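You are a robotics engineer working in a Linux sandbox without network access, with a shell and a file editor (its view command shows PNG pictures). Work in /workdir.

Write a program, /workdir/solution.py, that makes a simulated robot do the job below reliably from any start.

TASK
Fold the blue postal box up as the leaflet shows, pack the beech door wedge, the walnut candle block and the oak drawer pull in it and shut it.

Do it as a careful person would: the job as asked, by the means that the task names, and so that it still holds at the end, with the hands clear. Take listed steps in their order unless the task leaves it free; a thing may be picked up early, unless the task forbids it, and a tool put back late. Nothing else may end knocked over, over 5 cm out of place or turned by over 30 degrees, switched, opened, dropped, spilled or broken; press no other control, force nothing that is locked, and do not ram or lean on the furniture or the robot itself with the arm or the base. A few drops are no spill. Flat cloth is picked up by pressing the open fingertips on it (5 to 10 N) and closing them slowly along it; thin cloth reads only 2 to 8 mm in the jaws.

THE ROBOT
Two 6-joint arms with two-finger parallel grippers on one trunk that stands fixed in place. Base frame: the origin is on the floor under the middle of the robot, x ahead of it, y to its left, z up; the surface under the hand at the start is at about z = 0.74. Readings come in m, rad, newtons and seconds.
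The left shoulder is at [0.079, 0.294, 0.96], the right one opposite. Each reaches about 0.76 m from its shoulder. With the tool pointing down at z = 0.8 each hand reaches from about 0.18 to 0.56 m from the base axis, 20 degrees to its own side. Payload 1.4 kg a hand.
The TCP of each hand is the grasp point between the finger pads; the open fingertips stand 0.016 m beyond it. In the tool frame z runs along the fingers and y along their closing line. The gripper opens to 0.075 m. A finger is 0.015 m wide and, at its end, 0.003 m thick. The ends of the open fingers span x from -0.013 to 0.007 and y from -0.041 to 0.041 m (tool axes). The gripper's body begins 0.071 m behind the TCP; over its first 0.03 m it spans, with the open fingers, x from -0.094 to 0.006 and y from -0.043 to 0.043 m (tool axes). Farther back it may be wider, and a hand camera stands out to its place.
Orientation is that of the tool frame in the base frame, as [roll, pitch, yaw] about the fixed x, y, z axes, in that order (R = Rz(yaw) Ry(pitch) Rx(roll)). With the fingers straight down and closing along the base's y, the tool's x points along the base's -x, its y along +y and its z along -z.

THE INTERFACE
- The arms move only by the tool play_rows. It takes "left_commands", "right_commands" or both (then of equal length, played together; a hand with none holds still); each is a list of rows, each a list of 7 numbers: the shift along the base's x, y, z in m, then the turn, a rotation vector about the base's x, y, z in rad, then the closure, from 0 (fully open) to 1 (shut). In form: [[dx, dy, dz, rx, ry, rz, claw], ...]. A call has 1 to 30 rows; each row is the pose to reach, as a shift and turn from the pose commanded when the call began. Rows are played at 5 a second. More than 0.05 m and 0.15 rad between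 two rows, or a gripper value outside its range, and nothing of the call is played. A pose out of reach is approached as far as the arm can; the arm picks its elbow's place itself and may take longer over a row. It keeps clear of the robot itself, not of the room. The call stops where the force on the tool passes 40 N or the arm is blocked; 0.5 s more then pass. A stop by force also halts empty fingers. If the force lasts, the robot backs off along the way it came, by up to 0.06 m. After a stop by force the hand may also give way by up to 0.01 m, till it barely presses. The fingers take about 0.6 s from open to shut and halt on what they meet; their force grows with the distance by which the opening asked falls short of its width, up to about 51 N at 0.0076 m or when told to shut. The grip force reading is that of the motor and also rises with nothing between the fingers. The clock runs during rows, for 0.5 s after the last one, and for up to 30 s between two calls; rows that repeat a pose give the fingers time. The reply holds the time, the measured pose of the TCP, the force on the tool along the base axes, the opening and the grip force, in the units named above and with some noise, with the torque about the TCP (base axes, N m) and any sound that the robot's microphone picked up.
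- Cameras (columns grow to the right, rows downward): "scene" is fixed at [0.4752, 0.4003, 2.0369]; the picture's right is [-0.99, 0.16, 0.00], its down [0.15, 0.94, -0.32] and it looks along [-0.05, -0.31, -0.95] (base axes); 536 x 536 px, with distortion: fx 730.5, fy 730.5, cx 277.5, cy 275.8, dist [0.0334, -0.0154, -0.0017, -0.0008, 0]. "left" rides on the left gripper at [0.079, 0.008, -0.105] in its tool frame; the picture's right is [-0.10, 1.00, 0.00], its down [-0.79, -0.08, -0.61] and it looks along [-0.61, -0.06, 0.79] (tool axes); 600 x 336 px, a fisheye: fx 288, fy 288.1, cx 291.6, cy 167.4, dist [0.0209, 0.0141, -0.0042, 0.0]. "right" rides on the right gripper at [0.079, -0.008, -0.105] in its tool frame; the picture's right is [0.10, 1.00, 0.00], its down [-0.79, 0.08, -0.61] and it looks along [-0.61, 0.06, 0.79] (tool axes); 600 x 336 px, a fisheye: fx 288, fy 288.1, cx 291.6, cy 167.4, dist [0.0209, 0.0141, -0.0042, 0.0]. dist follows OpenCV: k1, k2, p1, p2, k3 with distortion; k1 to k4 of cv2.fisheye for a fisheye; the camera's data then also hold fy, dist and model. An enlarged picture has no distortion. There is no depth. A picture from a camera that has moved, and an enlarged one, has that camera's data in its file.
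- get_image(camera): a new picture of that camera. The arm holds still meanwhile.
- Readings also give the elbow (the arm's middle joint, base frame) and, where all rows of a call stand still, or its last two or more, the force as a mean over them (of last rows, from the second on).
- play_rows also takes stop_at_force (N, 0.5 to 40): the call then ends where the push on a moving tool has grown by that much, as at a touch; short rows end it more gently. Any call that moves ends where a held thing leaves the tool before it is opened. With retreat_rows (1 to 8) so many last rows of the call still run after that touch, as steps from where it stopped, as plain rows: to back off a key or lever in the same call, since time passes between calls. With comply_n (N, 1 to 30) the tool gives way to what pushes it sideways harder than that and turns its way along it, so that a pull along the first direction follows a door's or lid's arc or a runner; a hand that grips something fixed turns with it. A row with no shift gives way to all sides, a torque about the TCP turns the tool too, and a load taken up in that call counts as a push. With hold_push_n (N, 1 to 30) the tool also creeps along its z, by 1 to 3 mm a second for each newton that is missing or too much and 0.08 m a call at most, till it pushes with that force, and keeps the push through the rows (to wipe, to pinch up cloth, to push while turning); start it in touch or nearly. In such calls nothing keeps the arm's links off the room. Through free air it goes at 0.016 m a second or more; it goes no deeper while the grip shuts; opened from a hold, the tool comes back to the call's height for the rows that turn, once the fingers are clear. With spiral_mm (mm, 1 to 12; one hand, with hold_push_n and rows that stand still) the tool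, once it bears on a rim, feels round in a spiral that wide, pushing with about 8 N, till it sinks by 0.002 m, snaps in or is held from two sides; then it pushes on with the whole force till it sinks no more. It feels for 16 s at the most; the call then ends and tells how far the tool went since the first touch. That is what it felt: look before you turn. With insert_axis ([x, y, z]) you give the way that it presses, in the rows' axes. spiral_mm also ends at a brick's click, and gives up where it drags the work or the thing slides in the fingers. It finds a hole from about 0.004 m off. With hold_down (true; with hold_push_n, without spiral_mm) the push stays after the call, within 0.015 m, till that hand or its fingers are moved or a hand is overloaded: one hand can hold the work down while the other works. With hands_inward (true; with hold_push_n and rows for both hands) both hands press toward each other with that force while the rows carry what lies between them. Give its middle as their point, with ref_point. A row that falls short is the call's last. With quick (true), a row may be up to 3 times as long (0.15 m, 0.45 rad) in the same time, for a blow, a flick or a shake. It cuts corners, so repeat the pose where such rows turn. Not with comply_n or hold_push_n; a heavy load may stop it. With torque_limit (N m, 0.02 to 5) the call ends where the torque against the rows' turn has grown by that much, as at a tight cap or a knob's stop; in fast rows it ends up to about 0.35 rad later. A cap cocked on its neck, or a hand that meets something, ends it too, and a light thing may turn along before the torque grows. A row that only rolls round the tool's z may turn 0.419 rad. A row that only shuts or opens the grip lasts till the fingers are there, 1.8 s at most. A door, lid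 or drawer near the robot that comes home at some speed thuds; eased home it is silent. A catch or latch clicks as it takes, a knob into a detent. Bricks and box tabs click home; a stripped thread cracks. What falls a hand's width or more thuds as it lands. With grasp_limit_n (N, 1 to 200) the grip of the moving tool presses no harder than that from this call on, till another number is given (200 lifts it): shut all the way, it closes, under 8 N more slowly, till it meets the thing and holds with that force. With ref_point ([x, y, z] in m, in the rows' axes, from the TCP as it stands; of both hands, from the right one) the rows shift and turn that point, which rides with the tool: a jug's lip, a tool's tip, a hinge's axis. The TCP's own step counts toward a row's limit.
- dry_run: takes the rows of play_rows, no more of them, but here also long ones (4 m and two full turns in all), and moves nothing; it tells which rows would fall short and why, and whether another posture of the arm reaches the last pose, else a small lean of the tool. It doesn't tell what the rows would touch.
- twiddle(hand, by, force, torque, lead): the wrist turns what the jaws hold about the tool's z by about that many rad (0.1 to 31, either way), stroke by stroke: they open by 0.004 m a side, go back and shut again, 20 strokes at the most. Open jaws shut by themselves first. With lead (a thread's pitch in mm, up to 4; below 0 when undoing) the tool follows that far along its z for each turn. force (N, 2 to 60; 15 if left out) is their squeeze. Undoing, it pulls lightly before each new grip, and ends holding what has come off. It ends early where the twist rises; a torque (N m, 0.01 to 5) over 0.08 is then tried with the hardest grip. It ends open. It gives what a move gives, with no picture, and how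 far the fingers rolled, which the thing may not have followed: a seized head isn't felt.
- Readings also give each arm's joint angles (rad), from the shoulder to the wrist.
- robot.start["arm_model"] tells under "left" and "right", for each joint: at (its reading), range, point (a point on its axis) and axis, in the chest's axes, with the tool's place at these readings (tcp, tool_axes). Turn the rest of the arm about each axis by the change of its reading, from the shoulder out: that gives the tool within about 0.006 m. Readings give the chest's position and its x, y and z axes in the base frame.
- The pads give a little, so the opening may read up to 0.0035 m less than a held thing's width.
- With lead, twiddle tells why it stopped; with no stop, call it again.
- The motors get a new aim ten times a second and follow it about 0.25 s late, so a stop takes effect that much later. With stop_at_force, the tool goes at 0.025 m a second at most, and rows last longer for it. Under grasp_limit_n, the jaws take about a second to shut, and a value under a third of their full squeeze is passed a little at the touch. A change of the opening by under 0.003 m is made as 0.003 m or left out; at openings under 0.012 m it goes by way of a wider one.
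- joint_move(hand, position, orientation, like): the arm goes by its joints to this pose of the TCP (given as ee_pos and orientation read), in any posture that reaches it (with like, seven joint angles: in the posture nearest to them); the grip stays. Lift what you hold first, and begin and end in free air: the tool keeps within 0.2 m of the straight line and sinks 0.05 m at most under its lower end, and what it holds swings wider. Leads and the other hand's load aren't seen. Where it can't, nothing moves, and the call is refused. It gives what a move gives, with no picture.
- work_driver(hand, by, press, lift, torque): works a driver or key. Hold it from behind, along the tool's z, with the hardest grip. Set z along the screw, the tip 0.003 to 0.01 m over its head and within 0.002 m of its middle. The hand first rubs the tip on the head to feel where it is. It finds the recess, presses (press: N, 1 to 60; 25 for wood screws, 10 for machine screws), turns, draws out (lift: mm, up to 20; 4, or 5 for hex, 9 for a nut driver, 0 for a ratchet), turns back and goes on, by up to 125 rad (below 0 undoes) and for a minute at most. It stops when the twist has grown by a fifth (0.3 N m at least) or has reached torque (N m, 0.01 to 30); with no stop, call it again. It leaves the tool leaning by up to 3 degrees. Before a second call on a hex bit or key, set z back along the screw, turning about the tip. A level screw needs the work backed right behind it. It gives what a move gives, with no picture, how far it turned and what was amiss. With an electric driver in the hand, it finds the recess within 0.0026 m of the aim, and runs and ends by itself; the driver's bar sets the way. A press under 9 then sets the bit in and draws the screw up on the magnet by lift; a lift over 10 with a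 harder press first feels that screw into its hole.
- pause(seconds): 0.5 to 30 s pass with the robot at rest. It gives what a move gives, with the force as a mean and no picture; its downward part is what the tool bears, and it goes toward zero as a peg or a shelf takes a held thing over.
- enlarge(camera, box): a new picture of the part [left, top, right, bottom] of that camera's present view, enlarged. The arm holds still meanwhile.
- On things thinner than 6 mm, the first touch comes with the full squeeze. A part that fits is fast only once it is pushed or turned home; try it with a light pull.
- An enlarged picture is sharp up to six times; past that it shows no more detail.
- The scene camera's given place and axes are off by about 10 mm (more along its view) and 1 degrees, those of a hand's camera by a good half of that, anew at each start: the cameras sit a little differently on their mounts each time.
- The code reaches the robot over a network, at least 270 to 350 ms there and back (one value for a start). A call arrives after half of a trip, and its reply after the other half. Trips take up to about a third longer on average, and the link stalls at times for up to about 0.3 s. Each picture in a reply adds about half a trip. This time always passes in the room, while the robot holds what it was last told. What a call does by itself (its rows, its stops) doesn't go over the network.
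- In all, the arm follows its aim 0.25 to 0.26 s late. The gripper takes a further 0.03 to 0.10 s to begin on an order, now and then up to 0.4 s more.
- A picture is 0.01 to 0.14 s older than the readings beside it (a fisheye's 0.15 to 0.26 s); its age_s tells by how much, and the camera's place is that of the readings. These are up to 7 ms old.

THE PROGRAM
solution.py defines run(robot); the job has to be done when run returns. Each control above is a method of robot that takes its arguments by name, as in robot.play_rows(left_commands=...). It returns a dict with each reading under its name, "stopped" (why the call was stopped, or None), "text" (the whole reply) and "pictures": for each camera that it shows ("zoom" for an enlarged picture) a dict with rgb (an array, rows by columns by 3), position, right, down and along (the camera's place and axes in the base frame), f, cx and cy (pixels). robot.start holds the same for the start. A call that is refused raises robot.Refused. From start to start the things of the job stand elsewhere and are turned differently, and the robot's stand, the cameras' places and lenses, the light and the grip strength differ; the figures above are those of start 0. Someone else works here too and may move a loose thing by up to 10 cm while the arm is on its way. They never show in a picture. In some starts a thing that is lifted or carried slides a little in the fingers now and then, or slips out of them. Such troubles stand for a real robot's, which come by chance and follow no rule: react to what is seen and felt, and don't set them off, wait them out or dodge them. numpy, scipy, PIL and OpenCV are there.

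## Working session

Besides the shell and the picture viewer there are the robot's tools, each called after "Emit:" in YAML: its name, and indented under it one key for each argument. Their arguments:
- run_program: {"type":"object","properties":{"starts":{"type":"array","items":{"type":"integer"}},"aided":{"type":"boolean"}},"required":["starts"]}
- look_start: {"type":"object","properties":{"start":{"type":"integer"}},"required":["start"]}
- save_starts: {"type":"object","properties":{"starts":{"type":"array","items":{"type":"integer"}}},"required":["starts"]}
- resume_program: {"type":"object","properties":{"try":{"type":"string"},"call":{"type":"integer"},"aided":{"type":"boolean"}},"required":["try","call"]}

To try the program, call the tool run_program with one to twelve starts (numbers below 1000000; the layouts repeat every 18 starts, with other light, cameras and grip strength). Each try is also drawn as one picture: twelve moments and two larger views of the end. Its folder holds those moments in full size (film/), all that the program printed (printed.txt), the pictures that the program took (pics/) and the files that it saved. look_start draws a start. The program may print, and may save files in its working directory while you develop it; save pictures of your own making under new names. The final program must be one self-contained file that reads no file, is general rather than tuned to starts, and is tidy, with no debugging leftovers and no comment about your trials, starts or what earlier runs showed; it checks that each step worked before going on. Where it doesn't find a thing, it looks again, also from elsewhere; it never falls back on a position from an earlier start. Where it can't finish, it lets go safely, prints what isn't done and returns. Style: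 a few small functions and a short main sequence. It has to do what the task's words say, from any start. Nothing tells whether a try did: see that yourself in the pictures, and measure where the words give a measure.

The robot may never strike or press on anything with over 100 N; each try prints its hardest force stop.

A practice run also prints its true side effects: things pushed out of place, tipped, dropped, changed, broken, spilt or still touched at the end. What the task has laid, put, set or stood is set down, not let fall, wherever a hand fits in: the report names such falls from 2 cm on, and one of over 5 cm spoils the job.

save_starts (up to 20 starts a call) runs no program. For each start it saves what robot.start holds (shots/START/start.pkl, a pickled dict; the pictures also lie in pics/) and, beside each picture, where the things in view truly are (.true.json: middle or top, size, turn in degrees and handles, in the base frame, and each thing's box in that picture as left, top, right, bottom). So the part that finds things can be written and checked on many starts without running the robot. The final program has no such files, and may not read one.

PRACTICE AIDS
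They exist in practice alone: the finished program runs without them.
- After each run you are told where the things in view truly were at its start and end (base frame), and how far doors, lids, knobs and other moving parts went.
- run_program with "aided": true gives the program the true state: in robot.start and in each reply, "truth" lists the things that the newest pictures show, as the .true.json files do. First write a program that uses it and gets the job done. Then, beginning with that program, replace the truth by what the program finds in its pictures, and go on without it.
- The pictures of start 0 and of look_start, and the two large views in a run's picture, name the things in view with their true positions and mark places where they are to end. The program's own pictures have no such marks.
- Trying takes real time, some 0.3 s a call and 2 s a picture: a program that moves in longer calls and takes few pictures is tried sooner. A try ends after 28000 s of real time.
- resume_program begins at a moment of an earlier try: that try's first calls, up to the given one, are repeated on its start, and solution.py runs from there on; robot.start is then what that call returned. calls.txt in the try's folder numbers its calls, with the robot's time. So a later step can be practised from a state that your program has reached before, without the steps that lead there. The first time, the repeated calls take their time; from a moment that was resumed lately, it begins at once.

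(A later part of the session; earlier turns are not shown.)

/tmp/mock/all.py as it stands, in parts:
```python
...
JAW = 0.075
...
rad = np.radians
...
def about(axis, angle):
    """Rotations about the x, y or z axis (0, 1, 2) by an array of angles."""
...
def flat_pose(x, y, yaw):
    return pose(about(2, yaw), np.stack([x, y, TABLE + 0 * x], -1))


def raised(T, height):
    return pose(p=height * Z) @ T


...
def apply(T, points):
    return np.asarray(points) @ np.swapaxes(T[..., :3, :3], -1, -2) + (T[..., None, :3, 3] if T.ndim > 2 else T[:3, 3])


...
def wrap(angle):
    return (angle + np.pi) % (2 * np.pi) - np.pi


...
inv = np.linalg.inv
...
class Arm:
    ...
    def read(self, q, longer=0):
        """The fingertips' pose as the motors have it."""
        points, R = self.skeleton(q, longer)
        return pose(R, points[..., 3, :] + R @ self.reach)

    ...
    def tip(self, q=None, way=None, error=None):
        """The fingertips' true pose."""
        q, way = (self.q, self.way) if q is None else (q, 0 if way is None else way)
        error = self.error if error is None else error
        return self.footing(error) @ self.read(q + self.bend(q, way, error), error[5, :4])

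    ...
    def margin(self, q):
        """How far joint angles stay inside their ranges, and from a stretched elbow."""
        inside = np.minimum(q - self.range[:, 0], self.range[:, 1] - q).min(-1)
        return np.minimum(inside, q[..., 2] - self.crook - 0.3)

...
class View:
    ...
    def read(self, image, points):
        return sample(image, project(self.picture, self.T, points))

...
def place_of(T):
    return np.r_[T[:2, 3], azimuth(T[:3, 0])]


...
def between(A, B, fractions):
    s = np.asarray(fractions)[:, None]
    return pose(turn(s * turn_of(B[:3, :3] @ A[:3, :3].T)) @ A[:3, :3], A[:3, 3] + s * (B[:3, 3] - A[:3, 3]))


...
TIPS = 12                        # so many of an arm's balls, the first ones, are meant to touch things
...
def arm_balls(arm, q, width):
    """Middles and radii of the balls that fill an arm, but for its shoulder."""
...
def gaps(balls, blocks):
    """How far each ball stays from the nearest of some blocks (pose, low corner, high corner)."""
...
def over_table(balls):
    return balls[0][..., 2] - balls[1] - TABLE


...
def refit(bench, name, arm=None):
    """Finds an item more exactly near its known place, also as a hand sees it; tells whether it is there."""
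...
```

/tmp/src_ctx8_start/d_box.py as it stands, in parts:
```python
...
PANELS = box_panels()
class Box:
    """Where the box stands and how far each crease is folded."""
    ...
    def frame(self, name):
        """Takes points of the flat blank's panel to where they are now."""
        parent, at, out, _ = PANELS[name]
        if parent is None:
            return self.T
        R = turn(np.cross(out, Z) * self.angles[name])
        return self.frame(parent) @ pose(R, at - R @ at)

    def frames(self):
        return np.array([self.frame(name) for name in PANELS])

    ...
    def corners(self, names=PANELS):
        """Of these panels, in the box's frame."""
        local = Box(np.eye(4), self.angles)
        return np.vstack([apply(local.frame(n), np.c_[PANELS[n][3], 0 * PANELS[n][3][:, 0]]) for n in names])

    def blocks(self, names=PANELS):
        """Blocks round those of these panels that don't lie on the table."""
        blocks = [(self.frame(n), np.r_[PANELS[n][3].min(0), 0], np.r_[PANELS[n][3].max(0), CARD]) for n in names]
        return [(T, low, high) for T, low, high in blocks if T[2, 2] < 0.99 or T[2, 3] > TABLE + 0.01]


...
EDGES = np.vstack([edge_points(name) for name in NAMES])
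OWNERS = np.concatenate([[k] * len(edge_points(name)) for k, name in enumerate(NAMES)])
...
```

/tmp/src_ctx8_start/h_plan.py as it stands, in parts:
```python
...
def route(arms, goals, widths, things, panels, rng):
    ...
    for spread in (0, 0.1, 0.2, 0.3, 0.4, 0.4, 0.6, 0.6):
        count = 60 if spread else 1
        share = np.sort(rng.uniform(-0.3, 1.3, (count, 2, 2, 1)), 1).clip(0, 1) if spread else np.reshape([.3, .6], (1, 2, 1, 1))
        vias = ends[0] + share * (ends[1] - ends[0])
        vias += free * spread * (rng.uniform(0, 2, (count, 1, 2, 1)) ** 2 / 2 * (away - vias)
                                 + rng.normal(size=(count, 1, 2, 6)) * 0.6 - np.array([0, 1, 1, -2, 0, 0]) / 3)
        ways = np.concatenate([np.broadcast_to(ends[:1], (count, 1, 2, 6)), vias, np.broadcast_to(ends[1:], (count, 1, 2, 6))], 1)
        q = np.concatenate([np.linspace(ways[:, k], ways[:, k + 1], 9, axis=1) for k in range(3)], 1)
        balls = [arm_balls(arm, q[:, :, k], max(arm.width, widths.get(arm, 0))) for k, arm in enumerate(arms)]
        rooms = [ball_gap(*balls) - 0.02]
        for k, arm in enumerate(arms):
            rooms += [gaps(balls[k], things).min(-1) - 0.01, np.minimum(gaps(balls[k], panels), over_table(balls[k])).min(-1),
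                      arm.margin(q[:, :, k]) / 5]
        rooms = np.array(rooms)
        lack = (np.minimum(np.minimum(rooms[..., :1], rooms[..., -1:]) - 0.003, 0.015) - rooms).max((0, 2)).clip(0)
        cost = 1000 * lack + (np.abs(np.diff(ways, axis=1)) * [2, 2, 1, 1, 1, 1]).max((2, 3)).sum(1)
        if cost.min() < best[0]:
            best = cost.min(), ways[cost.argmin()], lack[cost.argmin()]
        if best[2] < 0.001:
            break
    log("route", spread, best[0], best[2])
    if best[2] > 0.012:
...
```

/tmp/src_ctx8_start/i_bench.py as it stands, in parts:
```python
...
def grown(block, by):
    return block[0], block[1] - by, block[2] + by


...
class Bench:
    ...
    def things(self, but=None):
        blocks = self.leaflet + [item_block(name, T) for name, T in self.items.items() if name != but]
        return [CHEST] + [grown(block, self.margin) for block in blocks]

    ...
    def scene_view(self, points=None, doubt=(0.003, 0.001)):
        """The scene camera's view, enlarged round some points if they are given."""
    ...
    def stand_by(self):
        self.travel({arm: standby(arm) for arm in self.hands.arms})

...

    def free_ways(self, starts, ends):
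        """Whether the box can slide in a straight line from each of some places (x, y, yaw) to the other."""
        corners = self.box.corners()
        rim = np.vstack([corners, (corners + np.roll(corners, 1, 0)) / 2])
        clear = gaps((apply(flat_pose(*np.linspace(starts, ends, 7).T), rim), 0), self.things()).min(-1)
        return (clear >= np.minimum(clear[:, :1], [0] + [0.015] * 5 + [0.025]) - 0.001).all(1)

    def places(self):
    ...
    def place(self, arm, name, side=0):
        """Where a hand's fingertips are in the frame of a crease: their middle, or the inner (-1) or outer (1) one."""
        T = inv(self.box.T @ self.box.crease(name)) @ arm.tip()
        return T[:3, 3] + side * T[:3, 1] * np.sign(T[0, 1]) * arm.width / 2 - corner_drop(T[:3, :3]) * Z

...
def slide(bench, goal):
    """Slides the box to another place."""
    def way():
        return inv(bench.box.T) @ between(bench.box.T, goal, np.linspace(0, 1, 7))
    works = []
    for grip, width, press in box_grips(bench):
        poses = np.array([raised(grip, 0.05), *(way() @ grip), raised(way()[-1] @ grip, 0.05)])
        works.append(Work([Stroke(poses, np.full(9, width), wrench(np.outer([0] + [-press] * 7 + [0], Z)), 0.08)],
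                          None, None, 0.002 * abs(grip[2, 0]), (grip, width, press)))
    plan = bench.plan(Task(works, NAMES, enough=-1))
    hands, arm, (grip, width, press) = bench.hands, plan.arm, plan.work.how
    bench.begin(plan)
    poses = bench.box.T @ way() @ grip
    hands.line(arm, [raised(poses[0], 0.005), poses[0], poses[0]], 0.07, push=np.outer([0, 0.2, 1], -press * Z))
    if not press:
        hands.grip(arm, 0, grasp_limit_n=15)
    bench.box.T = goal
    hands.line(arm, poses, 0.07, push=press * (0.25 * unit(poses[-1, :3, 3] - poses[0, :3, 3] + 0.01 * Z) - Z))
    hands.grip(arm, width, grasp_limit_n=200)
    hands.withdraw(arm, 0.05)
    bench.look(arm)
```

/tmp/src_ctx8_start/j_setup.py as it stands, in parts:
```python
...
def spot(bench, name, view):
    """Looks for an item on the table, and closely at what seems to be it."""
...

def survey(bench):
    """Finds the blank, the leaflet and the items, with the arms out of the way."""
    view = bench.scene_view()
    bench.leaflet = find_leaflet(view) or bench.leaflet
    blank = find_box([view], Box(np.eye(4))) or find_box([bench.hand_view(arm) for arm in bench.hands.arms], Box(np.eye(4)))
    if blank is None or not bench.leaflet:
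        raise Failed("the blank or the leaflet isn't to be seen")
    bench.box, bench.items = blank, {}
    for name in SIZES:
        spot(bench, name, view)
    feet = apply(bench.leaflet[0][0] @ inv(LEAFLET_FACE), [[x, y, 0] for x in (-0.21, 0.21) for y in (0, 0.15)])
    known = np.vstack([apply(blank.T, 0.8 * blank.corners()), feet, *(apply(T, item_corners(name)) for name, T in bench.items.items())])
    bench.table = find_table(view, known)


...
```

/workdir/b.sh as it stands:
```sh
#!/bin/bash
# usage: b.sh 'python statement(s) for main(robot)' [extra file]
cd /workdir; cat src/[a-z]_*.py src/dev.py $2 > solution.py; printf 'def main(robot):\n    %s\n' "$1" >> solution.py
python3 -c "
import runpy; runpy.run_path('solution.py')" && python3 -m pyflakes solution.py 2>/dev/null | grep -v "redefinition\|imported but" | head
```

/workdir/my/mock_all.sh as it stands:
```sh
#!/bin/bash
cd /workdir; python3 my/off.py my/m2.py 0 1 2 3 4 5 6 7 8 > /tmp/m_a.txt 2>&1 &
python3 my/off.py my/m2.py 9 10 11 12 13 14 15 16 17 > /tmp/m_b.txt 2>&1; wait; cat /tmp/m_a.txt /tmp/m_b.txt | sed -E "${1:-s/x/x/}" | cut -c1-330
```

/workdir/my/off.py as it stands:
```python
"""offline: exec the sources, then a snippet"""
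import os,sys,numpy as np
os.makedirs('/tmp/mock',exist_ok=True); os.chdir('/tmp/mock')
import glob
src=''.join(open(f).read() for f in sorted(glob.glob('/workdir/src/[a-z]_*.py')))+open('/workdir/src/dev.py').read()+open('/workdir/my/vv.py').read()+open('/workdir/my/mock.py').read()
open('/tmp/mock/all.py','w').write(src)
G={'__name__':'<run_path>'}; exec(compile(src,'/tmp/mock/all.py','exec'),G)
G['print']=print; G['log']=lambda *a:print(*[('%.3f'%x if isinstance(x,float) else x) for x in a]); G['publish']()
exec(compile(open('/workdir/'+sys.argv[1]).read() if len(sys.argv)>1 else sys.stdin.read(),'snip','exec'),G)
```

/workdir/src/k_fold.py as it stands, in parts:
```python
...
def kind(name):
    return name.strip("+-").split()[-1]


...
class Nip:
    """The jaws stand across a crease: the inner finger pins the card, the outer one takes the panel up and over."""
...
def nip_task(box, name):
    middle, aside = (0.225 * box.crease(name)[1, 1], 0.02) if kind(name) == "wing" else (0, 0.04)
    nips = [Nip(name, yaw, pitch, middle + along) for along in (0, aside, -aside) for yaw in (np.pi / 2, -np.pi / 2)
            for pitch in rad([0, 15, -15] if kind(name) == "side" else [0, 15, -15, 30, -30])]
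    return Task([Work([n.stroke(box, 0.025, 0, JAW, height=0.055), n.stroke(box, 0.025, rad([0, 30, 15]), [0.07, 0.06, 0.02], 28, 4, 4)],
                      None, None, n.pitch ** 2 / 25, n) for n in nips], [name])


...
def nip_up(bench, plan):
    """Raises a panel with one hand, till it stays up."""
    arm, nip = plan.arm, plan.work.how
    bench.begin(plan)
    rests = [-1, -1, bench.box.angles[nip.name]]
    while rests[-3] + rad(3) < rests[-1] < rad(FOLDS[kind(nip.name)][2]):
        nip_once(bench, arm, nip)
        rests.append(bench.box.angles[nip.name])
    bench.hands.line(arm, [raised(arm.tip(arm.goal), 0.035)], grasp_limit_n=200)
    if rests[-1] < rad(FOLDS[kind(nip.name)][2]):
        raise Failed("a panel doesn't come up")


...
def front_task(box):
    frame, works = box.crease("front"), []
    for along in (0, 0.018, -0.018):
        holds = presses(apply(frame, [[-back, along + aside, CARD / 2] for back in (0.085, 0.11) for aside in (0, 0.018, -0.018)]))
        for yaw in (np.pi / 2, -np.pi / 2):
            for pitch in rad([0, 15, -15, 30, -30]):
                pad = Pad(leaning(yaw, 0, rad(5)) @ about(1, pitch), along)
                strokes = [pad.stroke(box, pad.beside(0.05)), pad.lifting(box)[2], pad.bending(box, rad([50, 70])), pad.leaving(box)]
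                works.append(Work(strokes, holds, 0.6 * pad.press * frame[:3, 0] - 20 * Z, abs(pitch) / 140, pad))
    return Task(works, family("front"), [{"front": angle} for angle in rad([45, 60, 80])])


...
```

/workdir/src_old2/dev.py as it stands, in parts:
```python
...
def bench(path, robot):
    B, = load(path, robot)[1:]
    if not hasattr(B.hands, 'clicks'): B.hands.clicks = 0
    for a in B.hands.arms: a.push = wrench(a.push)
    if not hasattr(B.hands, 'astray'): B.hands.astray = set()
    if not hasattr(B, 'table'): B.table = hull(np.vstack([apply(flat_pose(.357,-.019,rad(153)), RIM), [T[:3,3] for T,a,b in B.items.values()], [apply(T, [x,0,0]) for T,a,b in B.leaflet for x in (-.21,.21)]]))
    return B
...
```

```bash
cd /workdir; cp -r src /tmp/src_ctx9_start; python3 - <<'E'
import re
def sub(f, a, b):
    s = open(f).read(); assert s.count(a) == 1, (f, a, s.count(a)); open(f, 'w').write(s.replace(a, b))
sub('src/d_box.py', '''    def blocks(self, names=PANELS):''', '''    def edges(self):
        """Points along all edges, in the box's frame."""
        return apply(Box(np.eye(4), self.angles).frames()[OWNERS[::5]], EDGES[::5, None, :3])[:, 0]

    def blocks(self, names=PANELS):''')
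sub('src/i_bench.py', '''        corners = self.box.corners()
        rim = np.vstack([corners, (corners + np.roll(corners, 1, 0)) / 2])
        clear = gaps((apply(flat_pose(*np.linspace(starts, ends, 7).T), rim), 0), self.things()).min(-1)
        return (clear >= np.minimum(clear[:, :1], [0] + [0.015] * 5 + [0.025]) - 0.001).all(1)
''', '''        edges = apply(flat_pose(*np.linspace(starts, ends, 9).T), self.box.edges())
        clear = np.array([gaps((edges, 0.01), [grown(block, -0.01)]).min(-1) for block in self.things()])
        return (clear >= np.minimum(clear[..., :1], [0] + [0.015] * 7 + [0.025]) - 0.001).all((0, -1))
''')
sub('src/i_bench.py', '''    """Slides the box to another place."""
    def way():
        return inv(bench.box.T) @ between(bench.box.T, goal, np.linspace(0, 1, 7))
    works = []
''', '''    """Slides the box to another place, unless a look shows that something has got in the way."""
    def way():
        return inv(bench.box.T) @ between(bench.box.T, goal, np.linspace(0, 1, 7))
    review(bench)
    here, works = place_of(bench.box.T), []
    if not bench.free_ways(here, here + wrap(place_of(goal) - here), 0.005):
        return
''')
sub('src/i_bench.py', "def free_ways(self, starts, ends):", "def free_ways(self, starts, ends, slack=0.001):")
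sub('src/i_bench.py', "[0.015] * 7 + [0.025]) - 0.001)", "[0.015] * 7 + [0.025]) - slack)")
sub('src/j_setup.py', '''def survey(bench):''', '''def review(bench):
    """Looks whether the items on the table still lie where they did, and else round about."""
    bench.stand_by()
    for name, T in list(bench.items.items()):
        if not refit(bench, name):
            del bench.items[name]
            if not spot(bench, name, bench.scene_view()) or np.linalg.norm((bench.items[name] - T)[:3, 3]) > 0.13:
                bench.items[name] = T


def survey(bench):''')
sub('src/h_plan.py', '''        balls = [arm_balls(arm, q[:, :, k], max(arm.width, widths.get(arm, 0))) for k, arm in enumerate(arms)]
''', '''        balls = [arm_balls(arm, q[:, :, k], max(arm.width, widths.get(arm, 0))) for k, arm in enumerate(arms)]
        tips = [arm_balls(arm, q[:, :, k], min(arm.width, widths.get(arm, JAW))) for k, arm in enumerate(arms)]
''')
sub('src/h_plan.py', '''            rooms += [gaps(balls[k], things).min(-1) - 0.01, np.minimum(gaps(balls[k], panels), over_table(balls[k])).min(-1),
                      arm.margin(q[:, :, k]) / 5]
''', '''            rooms += [gaps(balls[k], things).min(-1) - 0.01, np.minimum(gaps(balls[k], panels), over_table(balls[k])).min(-1),
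                      gaps((tips[k][0][..., :TIPS, :], tips[k][1][:TIPS]), things + panels).min(-1), arm.margin(q[:, :, k]) / 5]
''')
sub('src/k_fold.py', "raised(arm.tip(arm.goal), 0.035)]", "raised(arm.tip(arm.goal), 0.045)]")
sub('src/k_fold.py', '''    nips = [Nip(name, yaw, pitch, middle + along) for along in (0, aside, -aside) for yaw in (np.pi / 2, -np.pi / 2)
            for pitch in rad([0, 15, -15] if kind(name) == "side" else [0, 15, -15, 30, -30])]
''', '''    nips = [Nip(name, yaw, pitch, middle + along) for along in (0, aside, -aside) for yaw in rad([90, -90]) for pitch in rad([0, 15, -15])]
''')
sub('src/k_fold.py', '''            for pitch in rad([0, 15, -15, 30, -30]):
                pad =''', '''            for pitch in rad([0, 15, -15]):
                pad =''')
E
cat my/m2.py; cat my/m3.py; sed -n 1,80p my/mock.py
```

```text
import sys
mock_mode(); lg=log
for i in map(int,sys.argv[2:]):
    log=lambda *a:None
    B=mock_bench(i); p=place_of(B.box.T)*[100,100,57.3]
    print(i,'(%.0f,%.0f,%.0f)'%tuple(p),rehearse(B),flush=True)
import sys
mock_mode(); lg=log; look0=Bench.look
def look(B,arm=None):
    B.box.T=B.box.T@pose(about(2,R.normal()*.005),np.r_[R.normal(size=2)*.001,0]); return look0(B,arm)
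Bench.look=look
for job in sys.argv[2:]:
    i,seed=map(int,job.split(':')); R=np.random.default_rng(100*i+seed)
    log=lambda *a:None
    B=mock_bench(i); B.rng=R
    for a in B.hands.arms: a.error=R.normal(size=(6,6))*ARM_SPREAD*.8
    print(job,rehearse(B),flush=True)
class MockRobot:
    Refused=KeyError
    def __init__(s,start={}): s.start=start; s.t=0; s.n=0; s.H=None
    def rep(s): s.n+=1; return dict(stopped=None,text='',pictures={'zoom':None,'left':None,'right':None,'scene':None},t=s.t)
    def play_rows(s,**k):
        r=s.rep()
        for a in s.H.arms:
            rows=k.get(a.side+'_commands')
            if rows is None: continue
            rows=np.array(rows); assert len(rows)<=30 and np.isfinite(rows).all()
            d=np.diff(np.vstack([np.zeros(7),rows]),axis=0); assert np.linalg.norm(d[:,:3],axis=1).max()<.05
            T=a.read(a.aim)@pose(p=[0,0,-.018]); T=pose(turn(rows[-1,3:6])@T[:3,:3],T[:3,3]+rows[-1,:3])@pose(p=[0,0,.018])
            r.update({a.side+'_joint angles':np.insert(a.goal+(a.error[3]+PLAY)*-a.way,2,0),a.side+'_grip_width':max(.075*(1-rows[-1,6]),.025*s.__dict__.get('holding',0)),a.side+'_force':[0,0,0]}); n=len(rows)
        s.t+=n*.2+.85; r['t']=s.t
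        return r
    def pause(s,seconds): s.t+=seconds; return s.rep()
    def __getattr__(s,n): return lambda **k:s.rep()
def mock_mode():
    def look(B,arm=None):
        a=B.box.angles; B.guesses=[]
        for n in a:
            if n[:4]=='wing' and a[n]>rad(80): a[n]=rad(98)
        if a['inner']>1: B.hands.clicks=2; a.update(ROLLED)
        if a['lid']>1: a.update(SHUT)
        return 0
    Bench.look=look; Bench.hand_view=lambda *a:None; Bench.scene_view=lambda *a:None; _DEV['notes']=False
    globals().update(refit=lambda B,name,*a:True, holds_item=lambda arm:True, keep=lambda *a:None)
def ck(run,name):
    R=MockRobot(); B=load(glob.glob('/workdir/runs/'+(run if isinstance(run,str) else '%03d_*'%run))[0]+'/ck_%s.pkl'%name,R); R.H=B.hands; return B
def mock_bench(i,park=True):
    s=start(i); R=MockRobot(s); B=Bench(R); R.H=B.hands; b,it=truth(i); B.margin=0
    v=scene_view(i) or View(s['pictures']['scene'],camera_pose(s['pictures']['scene']))
    B.box=Box(flat_pose(*b)); B.leaflet=find_leaflet(v); B.items={n:flat_pose(*p) for n,p in it.items()}
    feet = apply(B.leaflet[0][0] @ inv(LEAFLET_FACE), [[x, y, 0] for x in (-0.21, 0.21) for y in (0, 0.15)])
    known = np.vstack([apply(B.box.T, 0.8 * B.box.corners()), feet, *(apply(T, item_corners(name)) for name, T in B.items.items())])
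    B.table = find_table(v, known); B.v=v; B.known=hull(known)
    if park: B.stand_by()
    return B
def rehearse(B,first=1,last=10,verbose=False):
    out=[]; t0=time.time(); old=log
    def lg(*a):
        if verbose: old(*a)
        if a[0]=='STEP': out.append('|')
        if a[0]=='plan' and a[1]!=['floor']: out.append('%.0f'%(a[2]*1e3))
        if a[0]=='SLIDE from': out.append('S(%.0f,%.0f,%.0f)'%tuple(a[3]*[100,100,1]))
        if a[0]=='carry': out.append('%s%.0f'%(a[1][0],a[2]*1e3))
        if a[0]=='draw': out.append('D%.0f'%(a[3]*1e3))
        if a[0]=='route' and a[3]>.003: out.append('r%.0f'%(a[3]*1e3))
        if a[0]=='FAILED': out.append('FAILED')
    globals().update(log=lg, print=lambda *a: out.append('!'+str(a[0])[:20]))
    try: steps(B,first,last)
    finally: globals().update(log=old, print=_print)
    R=getattr(B.hands.robot,'r',B.hands.robot) if isinstance(B.hands.robot,Spy) else B.hands.robot
    return ' '.join(out)+' t=%.0f calls=%d cpu=%.0f'%(R.t,R.n,time.time()-t0)
```

```bash
cd /workdir; sed -i 's/\[grown(block, -0.01)\]/[grown(block, -0.01 * (X + Y))]/' src/i_bench.py; time my/mock_all.sh
```

```text
0 (32,-5,152) | 19 -2 S(38,0,176) 19 | 19 19 15 19 14 19 | 18 | 12 | 19 9 -2 S(42,3,176) 13 | 5 | o2 | b3 | w10 | 18 t=691 calls=230 cpu=7
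1 (38,-14,101) | 20 20 | 8 17 -3 S(36,-9,113) 14 -4 S(34,-6,173) 18 19 | 16 | 10 | 17 -1000 S(34,0,-151) 14 -13 S(42,0,161) 16 | -8 S(42,-3,173) 16 | o9 | b-15 S(42,-12,-151) b1 | w-6 S(42,-6,-175) w9 | 17 t=789 calls=258 cpu=19
2 (46,-3,140) | 17 -4 S(44,-3,140) 16 | 19 18 6 S(42,0,152) 13 -7 S(44,0,176) 17 4 S(44,0,-172) 15 | 19 | 17 | 19 13 -1000 S(42,0,164) 16 | -3 S(44,0,176) 17 | o-103 D26 o9 | b-55 D12 b9 | w-45 D9 w10 | 18 t=784 calls=262 cpu=25
3 (44,-1,124) | 19 11 | 17 17 -2 S(42,0,160) 17 5 S(42,-3,172) 19 -1 S(40,-3,-176) 19 | 17 | 13 | 20 -2 S(44,0,172) 13 4 S(42,0,160) 17 | -7 S(44,0,172) 15 | o9 | b-19 D24 b5 | w2 | 18 t=777 calls=255 cpu=16
4 (36,22,-168) | 9 -3 S(42,9,-180) 17 | 19 17 7 -1000 S(44,3,156) 16 -6 S(42,9,-180) 16 | 18 | 17 | -9 S(46,12,156) 13 -1000 S(50,18,168) 14 10 | -1000 S(46,6,180) 14 | o9 | b9 | w10 | 18 t=745 calls=249 cpu=9
5 (33,19,178) | 9 -5 S(38,9,178) 20 | 19 17 9 18 -6 S(36,3,178) 14 18 | 19 | 8 | -1000 S(40,18,178) 14 -3 S(38,15,166) 14 -1000 S(46,21,178) 14 | -1000 S(42,3,178) 16 | o9 | b9 | w10 | 18 t=773 calls=257 cpu=10
6 (36,-2,153) | 19 -2 S(40,-3,153) 20 | 18 16 16 -1 S(36,0,165) 15 18 | 18 | 17 | 10 5 S(40,3,165) 16 9 | -8 S(38,0,165) -0 | o9 | b-1 | w-16 D17 w9 | 17 t=735 calls=241 cpu=16
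7 (40,-18,156) | 19 15 | 19 10 -1000 S(48,-18,180) 16 -1000 S(42,-15,-168) 13 | 19 | 7 | 19 17 -1000 S(44,-6,168) 5 | 15 | o9 | b-13 D19 b5 | w9 | 18 t=690 calls=225 cpu=12
8 (38,-20,119) | 19 20 | 3 S(36,-18,143) 12 16 12 -1000 S(42,-9,143) 10 | 14 | 9 | 6 S(40,-3,179) 20 1 S(46,-6,155) 17 6 S(48,-3,155) 13 | -12 S(46,-6,167) 10 | o9 | b3 | w9 | 18 t=731 calls=245 cpu=11
9 (36,-18,-146) | 1 S(40,-18,178) 13 4 S(38,-18,166) 12 | 19 11 8 -1000 S(44,-15,-170) 13 | 16 | 1 S(42,-15,178) 12 | 20 -6 S(36,-18,178) 3 -1000 S(42,-9,-170) 13 | 16 | o9 | b7 | w5 | 17 t=715 calls=241 cpu=11
10 (39,-12,150) | 19 17 | 18 17 14 -2 S(42,-12,138) 10 -1000 S(38,-15,150) 12 | 13 | 16 | -1000 S(44,0,150) 16 17 2 S(44,-3,162) 13 | -2 S(38,-12,162) 11 | o8 | b5 | w-45 D12 w9 | 17 t=748 calls=248 cpu=16
11 (44,-8,125) | 19 12 | 16 15 -1 S(46,-3,149) 17 -5 S(44,-6,161) 20 -1000 S(36,-12,149) 11 | 14 | 16 | -1000 S(46,-3,149) 14 17 2 S(48,-3,161) 14 | -2 S(48,-3,173) 16 | o-62 D11 o3 | b-105 D-0 b-7 D4 b-10 S(48,0,149) b9 | w-4 | 15 t=802 calls=268 cpu=22
12 (52,-25,163) | 12 -1000 S(40,-18,163) 11 | 19 10 -8 S(38,-21,163) 12 -1000 S(44,-15,-173) 13 | 17 | 9 | 19 17 -1000 S(48,-9,151) 16 | -3 S(48,-9,163) 14 | o5 | b-9 D13 b-10 S(50,-9,151) b-0 | w-38 D11 w4 | 11 t=740 calls=249 cpu=18
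13 (35,-13,121) | 19 20 | 14 -10 S(40,-6,73) 16 16 16 12 17 | -14 S(40,-6,49) 16 | 17 | -1000 S(38,-12,25) 16 -1000 S(42,-15,25) 13 -1 S(40,-18,13) 9 | -1000 S(34,-3,1) 5 | o-1 | b10 | w9 | 18 t=778 calls=258 cpu=16
14 (35,-13,130) | 19 20 | 11 2 S(36,-18,142) 12 11 -1000 S(36,-12,94) 15 19 | 5 S(34,-9,94) 15 | -1 S(36,-9,70) 13 | -1000 S(40,-21,34) 19 -14 S(42,-27,22) 18 11 | -53 S(32,-27,-26) -3 | o-10 S(40,-9,-2) o3 | b-8 S(38,-9,-2) b3 | w-8 S(44,-18,-2) w-1 | 17 t=843 calls=278 cpu=22
15 (39,-14,162) | 19 14 | 19 12 -1000 S(44,-9,126) 16 -1000 S(44,-6,78) 15 1 S(42,-3,66) 17 | -1000 S(42,-3,42) 15 | 17 | -1000 S(42,-15,30) 14 -6 S(48,-15,30) 17 -4 S(50,-21,30) 14 | -67 S(44,-24,6) -1000 S(38,-24,-30) 7 | o0 | b-207 D8 b-7 S(40,-12,-6) b10 | w5 | 18 t=848 calls=282 cpu=33
16 (42,-12,143) | 19 17 | 17 16 10 5 S(42,-9,155) 15 -1000 S(36,-12,155) 12 | 14 | 16 | -9 S(42,-6,179) 20 -2 S(46,0,179) 16 -8 S(44,3,155) 17 | -1000 S(46,0,179) 16 | o8 | b-7 D28 b-8 S(44,-3,167) b10 | w-20 D13 w9 | 18 t=785 calls=264 cpu=21
17 (34,-17,138) | 19 -1 S(44,-9,174) 18 | 19 16 8 19 -1000 S(38,-15,-174) 11 | 19 | 17 | 17 3 S(46,-6,-174) 13 -1000 S(46,-6,150) 17 | -7 S(46,-6,174) 17 | o5 | b-11 S(42,-21,-174) b-0 | w-11 D10 w8 | 6 t=764 calls=253 cpu=15
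real	2m56.498s
user	4m54.776s
sys	0m7.471s
```

```bash
cd /workdir; ./b.sh 'auto(robot)'
```

```text
(no output)
```

Emit:
run_program:
  starts: [0,1,2,3,4,5,7,8,11,13,14,15]
  aided: true

```text
start 0: the program ran to its end; ended at 965 s after 423 calls; force stops 0; side effects: post box is still touched; picture: runs/066_start0/film.png
truly, at the start (base frame, m): blue postal box middle [0.325, -0.053, 0.741], turned 152.0 degrees; beech door wedge middle [0.636, 0.159, 0.754], turned 133.0 degrees; blue postal box inside top [0.324, -0.055, 0.743], turned 152.0 degrees; walnut candle block middle [0.519, 0.24, 0.754], turned -7.0 degrees; oak drawer pull middle [0.597, -0.02, 0.754], turned 164.0 degrees; blue postal box inner wall middle [0.401, 0.093, 0.741], turned to -0.0 degrees (shut 90.0, open 0.0); blue postal box right front ear middle [0.275, 0.094, 0.741], turned to -0.0 degrees (shut 90.0, open 0.0); blue postal box back wall middle [0.275, -0.148, 0.741], turned to -0.0 degrees (shut 90.0, open 0.0); blue postal box wall top middle [0.388, 0.067, 0.741], turned to -0.0 degrees (shut 90.0, open 0.0); blue postal box right back ear middle [0.176, -0.096, 0.741], turned to 0.0 degrees (shut 90.0, open 0.0); blue postal box right side middle [0.226, -0.001, 0.741], turned to -0.0 degrees (shut 90.0, open 0.0); blue postal box front wall middle [0.375, 0.042, 0.741], turned to -0.0 degrees (shut 90.0, open 0.0); blue postal box left back ear middle [0.375, -0.2, 0.741], turned to 0.0 degrees (shut 90.0, open 0.0); blue postal box lid middle [0.228, -0.239, 0.741], turned to 0.0 degrees (shut 90.0, open 0.0); blue postal box left side middle [0.424, -0.105, 0.741], turned to 0.0 degrees (shut 90.0, open 0.0); blue postal box right lid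 wing middle [0.136, -0.195, 0.741], turned to 0.0 degrees (shut 90.0, open 0.0)
truly, at the end (base frame, m): blue postal box middle [0.434, 0.065, 0.741], turned 179.0 degrees; beech door wedge middle [0.636, 0.159, 0.754], turned 133.0 degrees; blue postal box inside top [0.434, 0.063, 0.743], turned 179.0 degrees; walnut candle block middle [0.519, 0.24, 0.754], turned -7.0 degrees; oak drawer pull middle [0.597, -0.02, 0.754], turned 164.0 degrees; blue postal box right side middle [0.347, 0.067, 0.767], turned to 88.8 degrees (shut 90.0, open 0.0); blue postal box inner wall middle [0.436, 0.139, 0.768], turned to 97.1 degrees (shut 90.0, open 0.0); blue postal box right back ear middle [0.374, -0.016, 0.768], turned to 82.9 degrees (shut 90.0, open 0.0); blue postal box lid flap middle [0.427, -0.211, 0.839], turned to 46.0 degrees (shut 90.0, open 0.0); blue postal box front wall middle [0.436, 0.146, 0.767], turned to 89.5 degrees (shut 90.0, open 0.0); blue postal box wall top middle [0.436, 0.143, 0.793], turned to 82.0 degrees (shut 90.0, open 0.0); blue postal box left back ear middle [0.491, -0.015, 0.768], turned to 90.6 degrees (shut 90.0, open 0.0); blue postal box left side middle [0.521, 0.062, 0.767], turned to 88.8 degrees (shut 90.0, open 0.0); blue postal box back wall middle [0.432, -0.042, 0.747], turned to 12.6 degrees (shut 90.0, open 0.0); blue postal box right front ear middle [0.379, 0.144, 0.768], turned to 89.7 degrees (shut 90.0, open 0.0); blue postal box lid middle [0.429, -0.136, 0.786], turned to 13.3 degrees (shut 90.0, open 0.0)
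truly, parts that move: blue postal box inner wall turns from 90 (shut) to 0 (open) degrees: -0 at the start, -1.3 to 111.4 on the way, 97.1 at the end; blue postal box right front ear turns from 90 (shut) to 0 (open) degrees: -0 at the start, -4 to 143.6 on the way, 89.7 at the end; blue postal box back wall turns from 90 (shut) to 0 (open) degrees: -0 at the start, -0.4 to 45.3 on the way, 12.6 at the end; blue postal box wall top turns from 90 (shut) to 0 (open) degrees: -0 at the start, -1.7 to 96.8 on the way, 82 at the end; blue postal box right back ear turns from 90 (shut) to 0 (open) degrees: 0 at the start, -4 to 142.7 on the way, 82.9 at the end; blue postal box right side turns from 90 (shut) to 0 (open) degrees: -0 at the start, -0 to 136.5 on the way, 88.8 at the end; blue postal box front wall turns from 90 (shut) to 0 (open) degrees: -0 at the start, -1.2 to 94.6 on the way, 89.5 at the end; blue postal box left back ear turns from 90 (shut) to 0 (open) degrees: 0 at the start, -7.3 to 156.4 on the way, 90.6 at the end

start 1: the program ran to its end; ended at 1535 s after 715 calls; force stops 1, the hardest at 40 N; side effects: none; picture: runs/066_start1/film.png
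truly, at the start (base frame, m): blue postal box middle [0.38, -0.143, 0.741], turned 101.0 degrees; beech door wedge middle [0.633, 0.01, 0.754], turned -156.0 degrees; blue postal box inside top [0.378, -0.143, 0.743], turned 101.0 degrees; walnut candle block middle [0.5, 0.126, 0.754], turned -155.0 degrees; oak drawer pull middle [0.536, 0.276, 0.754], turned -110.0 degrees; blue postal box back wall middle [0.275, -0.163, 0.741], turned to -0.0 degrees (shut 90.0, open 0.0); blue postal box right back ear middle [0.255, -0.053, 0.741], turned to 0.0 degrees (shut 90.0, open 0.0); blue postal box right side middle [0.359, -0.033, 0.741], turned to 0.0 degrees (shut 90.0, open 0.0); blue postal box lid middle [0.174, -0.181, 0.741], turned to 0.0 degrees (shut 90.0, open 0.0); blue postal box right lid wing middle [0.152, -0.082, 0.741], turned to 0.0 degrees (shut 90.0, open 0.0); blue postal box left back ear middle [0.295, -0.273, 0.741], turned to 0.0 degrees (shut 90.0, open 0.0); blue postal box left side middle [0.4, -0.253, 0.741], turned to 0.0 degrees (shut 90.0, open 0.0); blue postal box front wall middle [0.485, -0.124, 0.741], turned to -0.0 degrees (shut 90.0, open 0.0); blue postal box right front ear middle [0.465, -0.013, 0.741], turned to -0.0 degrees (shut 90.0, open 0.0); blue postal box wall top middle [0.514, -0.118, 0.741], turned to -0.0 degrees (shut 90.0, open 0.0); blue postal box left lid wing middle [0.19, -0.282, 0.741], turned to 0.0 degrees (shut 90.0, open 0.0)
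truly, at the end (base frame, m): blue postal box middle [0.507, -0.333, 0.741], turned 18.0 degrees; beech door wedge middle [0.554, -0.314, 0.757], turned -69.0 degrees; blue postal box inside top [0.506, -0.331, 0.743], turned 18.0 degrees; walnut candle block middle [0.494, -0.303, 0.757], turned -61.0 degrees; oak drawer pull middle [0.456, -0.341, 0.757], turned -72.0 degrees; blue postal box left side middle [0.424, -0.359, 0.767], turned to 89.0 degrees (shut 90.0, open 0.0); blue postal box wall top middle [0.531, -0.407, 0.793], turned to 87.1 degrees (shut 90.0, open 0.0); blue postal box left lid wing middle [0.394, -0.253, 0.852], turned to 86.0 degrees (shut 90.0, open 0.0); blue postal box left back ear middle [0.427, -0.273, 0.767], turned to 84.3 degrees (shut 90.0, open 0.0); blue postal box left front ear middle [0.476, -0.425, 0.768], turned to 89.6 degrees (shut 90.0, open 0.0); blue postal box lid middle [0.468, -0.209, 0.847], turned to 51.1 degrees (shut 90.0, open 0.0); blue postal box inner wall middle [0.53, -0.404, 0.768], turned to 92.1 degrees (shut 90.0, open 0.0); blue postal box front wall middle [0.532, -0.411, 0.767], turned to 89.4 degrees (shut 90.0, open 0.0); blue postal box lid flap middle [0.47, -0.217, 0.939], turned to 44.8 degrees (shut 90.0, open 0.0); blue postal box back wall middle [0.476, -0.235, 0.756], turned to 34.6 degrees (shut 90.0, open 0.0); blue postal box right back ear middle [0.539, -0.24, 0.767], turned to 90.1 degrees (shut 90.0, open 0.0)
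truly, parts that move: blue postal box back wall turns from 90 (shut) to 0 (open) degrees: -0 at the start, -0.4 to 90.5 on the way, 34.6 at the end; blue postal box right back ear turns from 90 (shut) to 0 (open) degrees: 0 at the start, -6.1 to 154.9 on the way, 90.1 at the end; blue postal box right side turns from 90 (shut) to 0 (open) degrees: 0 at the start, 0 to 137.5 on the way, 89 at the end; blue postal box lid turns from 90 (shut) to 0 (open) degrees: 0 at the start, -0.7 to 88.4 on the way, 51.1 at the end; blue postal box right lid wing turns from 90 (shut) to 0 (open) degrees: 0 at the start, 0 to 162.7 on the way, 88.7 at the end; blue postal box left back ear turns from 90 (shut) to 0 (open) degrees: 0 at the start, -13.1 to 144.1 on the way, 84.3 at the end; blue postal box left side turns from 90 (shut) to 0 (open) degrees: 0 at the start, 0 to 140.9 on the way, 89 at the end; blue postal box front wall turns from 90 (shut) to 0 (open) degrees: -0 at the start, -0.7 to 92.4 on the way, 89.4 at the end

start 2: the program ran to its end; ended at 708 s after 342 calls; force stops 2, the hardest at 40 N; side effects: none; picture: runs/066_start2/film.png
truly, at the start (base frame, m): blue postal box middle [0.459, -0.03, 0.741], turned 140.0 degrees; beech door wedge middle [0.726, -0.023, 0.754], turned -10.0 degrees; blue postal box inside top [0.458, -0.031, 0.743], turned 140.0 degrees; walnut candle block middle [0.742, 0.121, 0.754], turned -53.0 degrees; oak drawer pull middle [0.644, 0.191, 0.754], turned -111.0 degrees; blue postal box lid middle [0.323, -0.189, 0.741], turned to 0.0 degrees (shut 90.0, open 0.0); blue postal box back wall middle [0.389, -0.111, 0.741], turned to -0.0 degrees (shut 90.0, open 0.0); blue postal box left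 lid wing middle [0.398, -0.257, 0.741], turned to 0.0 degrees (shut 90.0, open 0.0); blue postal box left back ear middle [0.475, -0.184, 0.741], turned to 0.0 degrees (shut 90.0, open 0.0); blue postal box right lid wing middle [0.244, -0.126, 0.741], turned to 0.0 degrees (shut 90.0, open 0.0); blue postal box right back ear middle [0.304, -0.038, 0.741], turned to 0.0 degrees (shut 90.0, open 0.0); blue postal box lid flap middle [0.26, -0.263, 0.741], turned to 0.0 degrees (shut 90.0, open 0.0); blue postal box right side middle [0.373, 0.043, 0.741], turned to 0.0 degrees (shut 90.0, open 0.0); blue postal box left side middle [0.544, -0.102, 0.741], turned to 0.0 degrees (shut 90.0, open 0.0); blue postal box right front ear middle [0.443, 0.125, 0.741], turned to -0.0 degrees (shut 90.0, open 0.0); blue postal box front wall middle [0.528, 0.052, 0.741], turned to -0.0 degrees (shut 90.0, open 0.0)
truly, at the end (base frame, m): blue postal box middle [0.391, -0.032, 0.742], turned -174.0 degrees; beech door wedge middle [0.726, -0.023, 0.754], turned -10.0 degrees; blue postal box inside top [0.391, -0.034, 0.743], turned -174.0 degrees; walnut candle block middle [0.742, 0.121, 0.754], turned -53.0 degrees; oak drawer pull middle [0.644, 0.191, 0.754], turned -111.0 degrees; blue postal box inner wall middle [0.38, 0.06, 0.802], turned to 76.0 degrees (shut 90.0, open 0.0); blue postal box wall top middle [0.378, 0.08, 0.786], turned to 19.7 degrees (shut 90.0, open 0.0); blue postal box back wall middle [0.403, -0.139, 0.742], turned to -0.0 degrees (shut 90.0, open 0.0); blue postal box right back ear middle [0.336, -0.118, 0.772], turned to 88.2 degrees (shut 90.0, open 0.0); blue postal box left back ear middle [0.462, -0.107, 0.771], turned to 82.3 degrees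 (shut 90.0, open 0.0); blue postal box front wall middle [0.38, 0.064, 0.762], turned to 53.1 degrees (shut 90.0, open 0.0); blue postal box left front ear middle [0.443, 0.056, 0.771], turned to 83.1 degrees (shut 90.0, open 0.0); blue postal box right front ear middle [0.319, 0.04, 0.772], turned to 86.6 degrees (shut 90.0, open 0.0); blue postal box lid middle [0.414, -0.24, 0.741], turned to 0.0 degrees (shut 90.0, open 0.0); blue postal box left side middle [0.48, -0.022, 0.767], turned to 82.0 degrees (shut 90.0, open 0.0); blue postal box right side middle [0.3, -0.042, 0.767], turned to 78.5 degrees (shut 90.0, open 0.0)
truly, parts that move: blue postal box lid turns from 90 (shut) to 0 (open) degrees: 0 at the start, -0.2 to 0.6 on the way, 0 at the end; blue postal box back wall turns from 90 (shut) to 0 (open) degrees: -0 at the start, -0.7 to 0.5 on the way, -0 at the end; blue postal box left lid wing turns from 90 (shut) to 0 (open) degrees: 0 at the start, 0 to 0.3 on the way, 0.3 at the end; blue postal box left back ear turns from 90 (shut) to 0 (open) degrees: 0 at the start, -5.5 to 142.5 on the way, 82.3 at the end; blue postal box right lid wing turns from 90 (shut) to 0 (open) degrees: 0 at the start, 0 to 0.3 on the way, 0.3 at the end; blue postal box right back ear turns from 90 (shut) to 0 (open) degrees: 0 at the start, -0.2 to 156.3 on the way, 88.2 at the end; blue postal box lid flap turns from 90 (shut) to 0 (open) degrees: 0 at the start, 0 to 0.1 on the way, 0.1 at the end; blue postal box right side turns from 90 (shut) to 0 (open) degrees: 0 at the start, 0 to 131.8 on the way, 78.5 at the end

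start 3: the program ran to its end; ended at 1271 s after 607 calls; force stops 0; side effects: none; picture: runs/066_start3/film.png
truly, at the start (base frame, m): blue postal box middle [0.441, -0.014, 0.741], turned 124.0 degrees; beech door wedge middle [0.748, 0.218, 0.754], turned 150.0 degrees; blue postal box inside top [0.44, -0.015, 0.743], turned 124.0 degrees; walnut candle block middle [0.643, 0.159, 0.754], turned 165.0 degrees; oak drawer pull middle [0.536, 0.213, 0.754], turned -47.0 degrees; blue postal box back wall middle [0.352, -0.074, 0.741], turned to -0.0 degrees (shut 90.0, open 0.0); blue postal box lid middle [0.268, -0.131, 0.741], turned to 0.0 degrees (shut 90.0, open 0.0); blue postal box right back ear middle [0.29, 0.019, 0.741], turned to 0.0 degrees (shut 90.0, open 0.0); blue postal box right lid wing middle [0.208, -0.048, 0.741], turned to 0.0 degrees (shut 90.0, open 0.0); blue postal box left back ear middle [0.415, -0.166, 0.741], turned to 0.0 degrees (shut 90.0, open 0.0); blue postal box left lid wing middle [0.322, -0.217, 0.741], turned to 0.0 degrees (shut 90.0, open 0.0); blue postal box lid flap middle [0.187, -0.185, 0.741], turned to 0.0 degrees (shut 90.0, open 0.0); blue postal box right side middle [0.378, 0.079, 0.741], turned to 0.0 degrees (shut 90.0, open 0.0); blue postal box left side middle [0.504, -0.107, 0.741], turned to 0.0 degrees (shut 90.0, open 0.0); blue postal box right front ear middle [0.468, 0.139, 0.741], turned to -0.0 degrees (shut 90.0, open 0.0); blue postal box front wall middle [0.53, 0.046, 0.741], turned to -0.0 degrees (shut 90.0, open 0.0)
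truly, at the end (base frame, m): blue postal box middle [0.443, 0.204, 0.741], turned -169.0 degrees; beech door wedge middle [0.489, 0.209, 0.757], turned 100.0 degrees; blue postal box inside top [0.443, 0.202, 0.743], turned -169.0 degrees; walnut candle block middle [0.452, 0.15, 0.757], turned -168.0 degrees; oak drawer pull middle [0.387, 0.188, 0.757], turned -79.0 degrees
truly, parts that move: blue postal box back wall turns from 90 (shut) to 0 (open) degrees: -0 at the start, -1.1 to 90.5 on the way, 46.4 at the end; blue postal box lid turns from 90 (shut) to 0 (open) degrees: 0 at the start, -0.7 to 89.5 on the way, 53.8 at the end; blue postal box right back ear turns from 90 (shut) to 0 (open) degrees: 0 at the start, -4.7 to 156 on the way, 90.8 at the end; blue postal box right lid wing turns from 90 (shut) to 0 (open) degrees: 0 at the start, 0 to 159.4 on the way, 92.1 at the end; blue postal box left back ear turns from 90 (shut) to 0 (open) degrees: 0 at the start, -12.2 to 142 on the way, 85.9 at the end; blue postal box left lid wing turns from 90 (shut) to 0 (open) degrees: 0 at the start, 0 to 160.1 on the way, 86.2 at the end; blue postal box lid flap turns from 90 (shut) to 0 (open) degrees: 0 at the start, 0 to 103.7 on the way, 44.4 at the end; blue postal box right side turns from 90 (shut) to 0 (open) degrees: 0 at the start, 0 to 136.9 on the way, 89.7 at the end

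start 4: the program ran to its end; ended at 1326 s after 608 calls; force stops 0; side effects: none; picture: runs/066_start4/film.png
truly, at the start (base frame, m): blue postal box middle [0.365, 0.217, 0.741], turned -168.0 degrees; beech door wedge middle [0.561, 0.518, 0.754], turned -9.0 degrees; blue postal box inside top [0.365, 0.215, 0.743], turned -168.0 degrees; walnut candle block middle [0.432, 0.48, 0.754], turned -143.0 degrees; oak drawer pull middle [0.32, 0.482, 0.754], turned -32.0 degrees; blue postal box right back ear middle [0.278, 0.088, 0.741], turned to 0.0 degrees (shut 90.0, open 0.0); blue postal box right lid wing middle [0.311, -0.013, 0.741], turned to 0.0 degrees (shut 90.0, open 0.0); blue postal box lid middle [0.41, 0.012, 0.741], turned to 0.0 degrees (shut 90.0, open 0.0); blue postal box back wall middle [0.388, 0.112, 0.741], turned to -0.0 degrees (shut 90.0, open 0.0); blue postal box right side middle [0.255, 0.193, 0.741], turned to -0.0 degrees (shut 90.0, open 0.0); blue postal box lid flap middle [0.43, -0.083, 0.741], turned to 0.0 degrees (shut 90.0, open 0.0); blue postal box inner wall middle [0.33, 0.377, 0.741], turned to -0.0 degrees (shut 90.0, open 0.0); blue postal box left lid wing middle [0.51, 0.031, 0.741], turned to 0.0 degrees (shut 90.0, open 0.0); blue postal box left back ear middle [0.497, 0.136, 0.741], turned to 0.0 degrees (shut 90.0, open 0.0); blue postal box right front ear middle [0.233, 0.298, 0.741], turned to -0.0 degrees (shut 90.0, open 0.0); blue postal box wall top middle [0.336, 0.35, 0.741], turned to -0.0 degrees (shut 90.0, open 0.0)
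truly, at the end (base frame, m): blue postal box middle [0.387, 0.35, 0.741], turned -176.0 degrees; beech door wedge middle [0.437, 0.36, 0.757], turned -89.0 degrees; blue postal box inside top [0.387, 0.348, 0.743], turned -176.0 degrees; walnut candle block middle [0.391, 0.295, 0.757], turned 94.0 degrees; oak drawer pull middle [0.33, 0.335, 0.757], turned -93.0 degrees; blue postal box wall top middle [0.382, 0.428, 0.793], turned to 82.6 degrees (shut 90.0, open 0.0); blue postal box inner wall middle [0.382, 0.424, 0.768], turned to 96.5 degrees (shut 90.0, open 0.0); blue postal box front wall middle [0.382, 0.431, 0.767], turned to 89.5 degrees (shut 90.0, open 0.0); blue postal box lid flap middle [0.391, 0.298, 0.942], turned to 31.6 degrees (shut 90.0, open 0.0); blue postal box lid middle [0.393, 0.259, 0.855], turned to 54.9 degrees (shut 90.0, open 0.0); blue postal box right front ear middle [0.325, 0.424, 0.768], turned to 89.6 degrees (shut 90.0, open 0.0); blue postal box right side middle [0.3, 0.344, 0.767], turned to 88.8 degrees (shut 90.0, open 0.0); blue postal box right lid wing middle [0.308, 0.274, 0.852], turned to 84.1 degrees (shut 90.0, open 0.0); blue postal box left lid wing middle [0.473, 0.284, 0.852], turned to 90.9 degrees (shut 90.0, open 0.0); blue postal box left side middle [0.474, 0.355, 0.767], turned to 89.0 degrees (shut 90.0, open 0.0); blue postal box back wall middle [0.394, 0.252, 0.762], turned to 52.2 degrees (shut 90.0, open 0.0)
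truly, parts that move: blue postal box right back ear turns from 90 (shut) to 0 (open) degrees: 0 at the start, -4.9 to 142.6 on the way, 86.4 at the end; blue postal box right lid wing turns from 90 (shut) to 0 (open) degrees: 0 at the start, 0 to 158.5 on the way, 84.1 at the end; blue postal box lid turns from 90 (shut) to 0 (open) degrees: 0 at the start, -2.3 to 89.7 on the way, 54.9 at the end; blue postal box back wall turns from 90 (shut) to 0 (open) degrees: -0 at the start, -0.7 to 90.5 on the way, 52.2 at the end; blue postal box right side turns from 90 (shut) to 0 (open) degrees: -0 at the start, -0 to 137 on the way, 88.8 at the end; blue postal box lid flap turns from 90 (shut) to 0 (open) degrees: 0 at the start, 0 to 101 on the way, 31.6 at the end; blue postal box inner wall turns from 90 (shut) to 0 (open) degrees: -0 at the start, -0.1 to 108.6 on the way, 96.5 at the end; blue postal box left lid wing turns from 90 (shut) to 0 (open) degrees: 0 at the start, 0 to 163.1 on the way, 90.9 at the end

start 5: the program ran to its end; ended at 732 s after 343 calls; force stops 0; side effects: none; picture: runs/066_start5/film.png
truly, at the start (base frame, m): blue postal box middle [0.333, 0.193, 0.741], turned 178.0 degrees; beech door wedge middle [0.522, 0.565, 0.754], turned 56.0 degrees; blue postal box inside top [0.333, 0.191, 0.743], turned 178.0 degrees; walnut candle block middle [0.455, 0.424, 0.754], turned -74.0 degrees; oak drawer pull middle [0.282, 0.48, 0.754], turned -125.0 degrees; blue postal box right lid wing middle [0.226, -0.017, 0.741], turned to 0.0 degrees (shut 90.0, open 0.0); blue postal box lid middle [0.327, -0.017, 0.741], turned to 0.0 degrees (shut 90.0, open 0.0); blue postal box inner wall middle [0.338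, 0.357, 0.741], turned to -0.0 degrees (shut 90.0, open 0.0); blue postal box right back ear middle [0.218, 0.089, 0.741], turned to 0.0 degrees (shut 90.0, open 0.0); blue postal box back wall middle [0.33, 0.085, 0.741], turned to -0.0 degrees (shut 90.0, open 0.0); blue postal box right front ear middle [0.224, 0.303, 0.741], turned to -0.0 degrees (shut 90.0, open 0.0); blue postal box wall top middle [0.337, 0.329, 0.741], turned to -0.0 degrees (shut 90.0, open 0.0); blue postal box front wall middle [0.336, 0.3, 0.741], turned to -0.0 degrees (shut 90.0, open 0.0); blue postal box lid flap middle [0.325, -0.114, 0.741], turned to 0.0 degrees (shut 90.0, open 0.0); blue postal box left lid wing middle [0.429, -0.023, 0.741], turned to 0.0 degrees (shut 90.0, open 0.0); blue postal box right side middle [0.221, 0.196, 0.741], turned to -0.0 degrees (shut 90.0, open 0.0)
truly, at the end (base frame, m): blue postal box middle [0.403, 0.035, 0.742], turned 177.0 degrees; beech door wedge middle [0.522, 0.565, 0.754], turned 56.0 degrees; blue postal box inside top [0.402, 0.033, 0.743], turned 177.0 degrees; walnut candle block middle [0.455, 0.424, 0.754], turned -74.0 degrees; oak drawer pull middle [0.282, 0.48, 0.754], turned -125.0 degrees; blue postal box inner wall middle [0.407, 0.122, 0.795], turned to 66.1 degrees (shut 90.0, open 0.0); blue postal box wall top middle [0.408, 0.147, 0.785], turned to 45.9 degrees (shut 90.0, open 0.0); blue postal box back wall middle [0.397, -0.073, 0.742], turned to -0.0 degrees (shut 90.0, open 0.0); blue postal box right back ear middle [0.337, -0.042, 0.771], turned to 87.9 degrees (shut 90.0, open 0.0); blue postal box front wall middle [0.407, 0.132, 0.762], turned to 52.2 degrees (shut 90.0, open 0.0); blue postal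 box left back ear middle [0.461, -0.046, 0.771], turned to 91.3 degrees (shut 90.0, open 0.0); blue postal box right front ear middle [0.346, 0.117, 0.771], turned to 87.7 degrees (shut 90.0, open 0.0); blue postal box left front ear middle [0.467, 0.111, 0.771], turned to 87.7 degrees (shut 90.0, open 0.0); blue postal box lid middle [0.393, -0.174, 0.741], turned to 0.0 degrees (shut 90.0, open 0.0); blue postal box right side middle [0.313, 0.039, 0.767], turned to 82.4 degrees (shut 90.0, open 0.0); blue postal box left side middle [0.493, 0.03, 0.767], turned to 81.9 degrees (shut 90.0, open 0.0)
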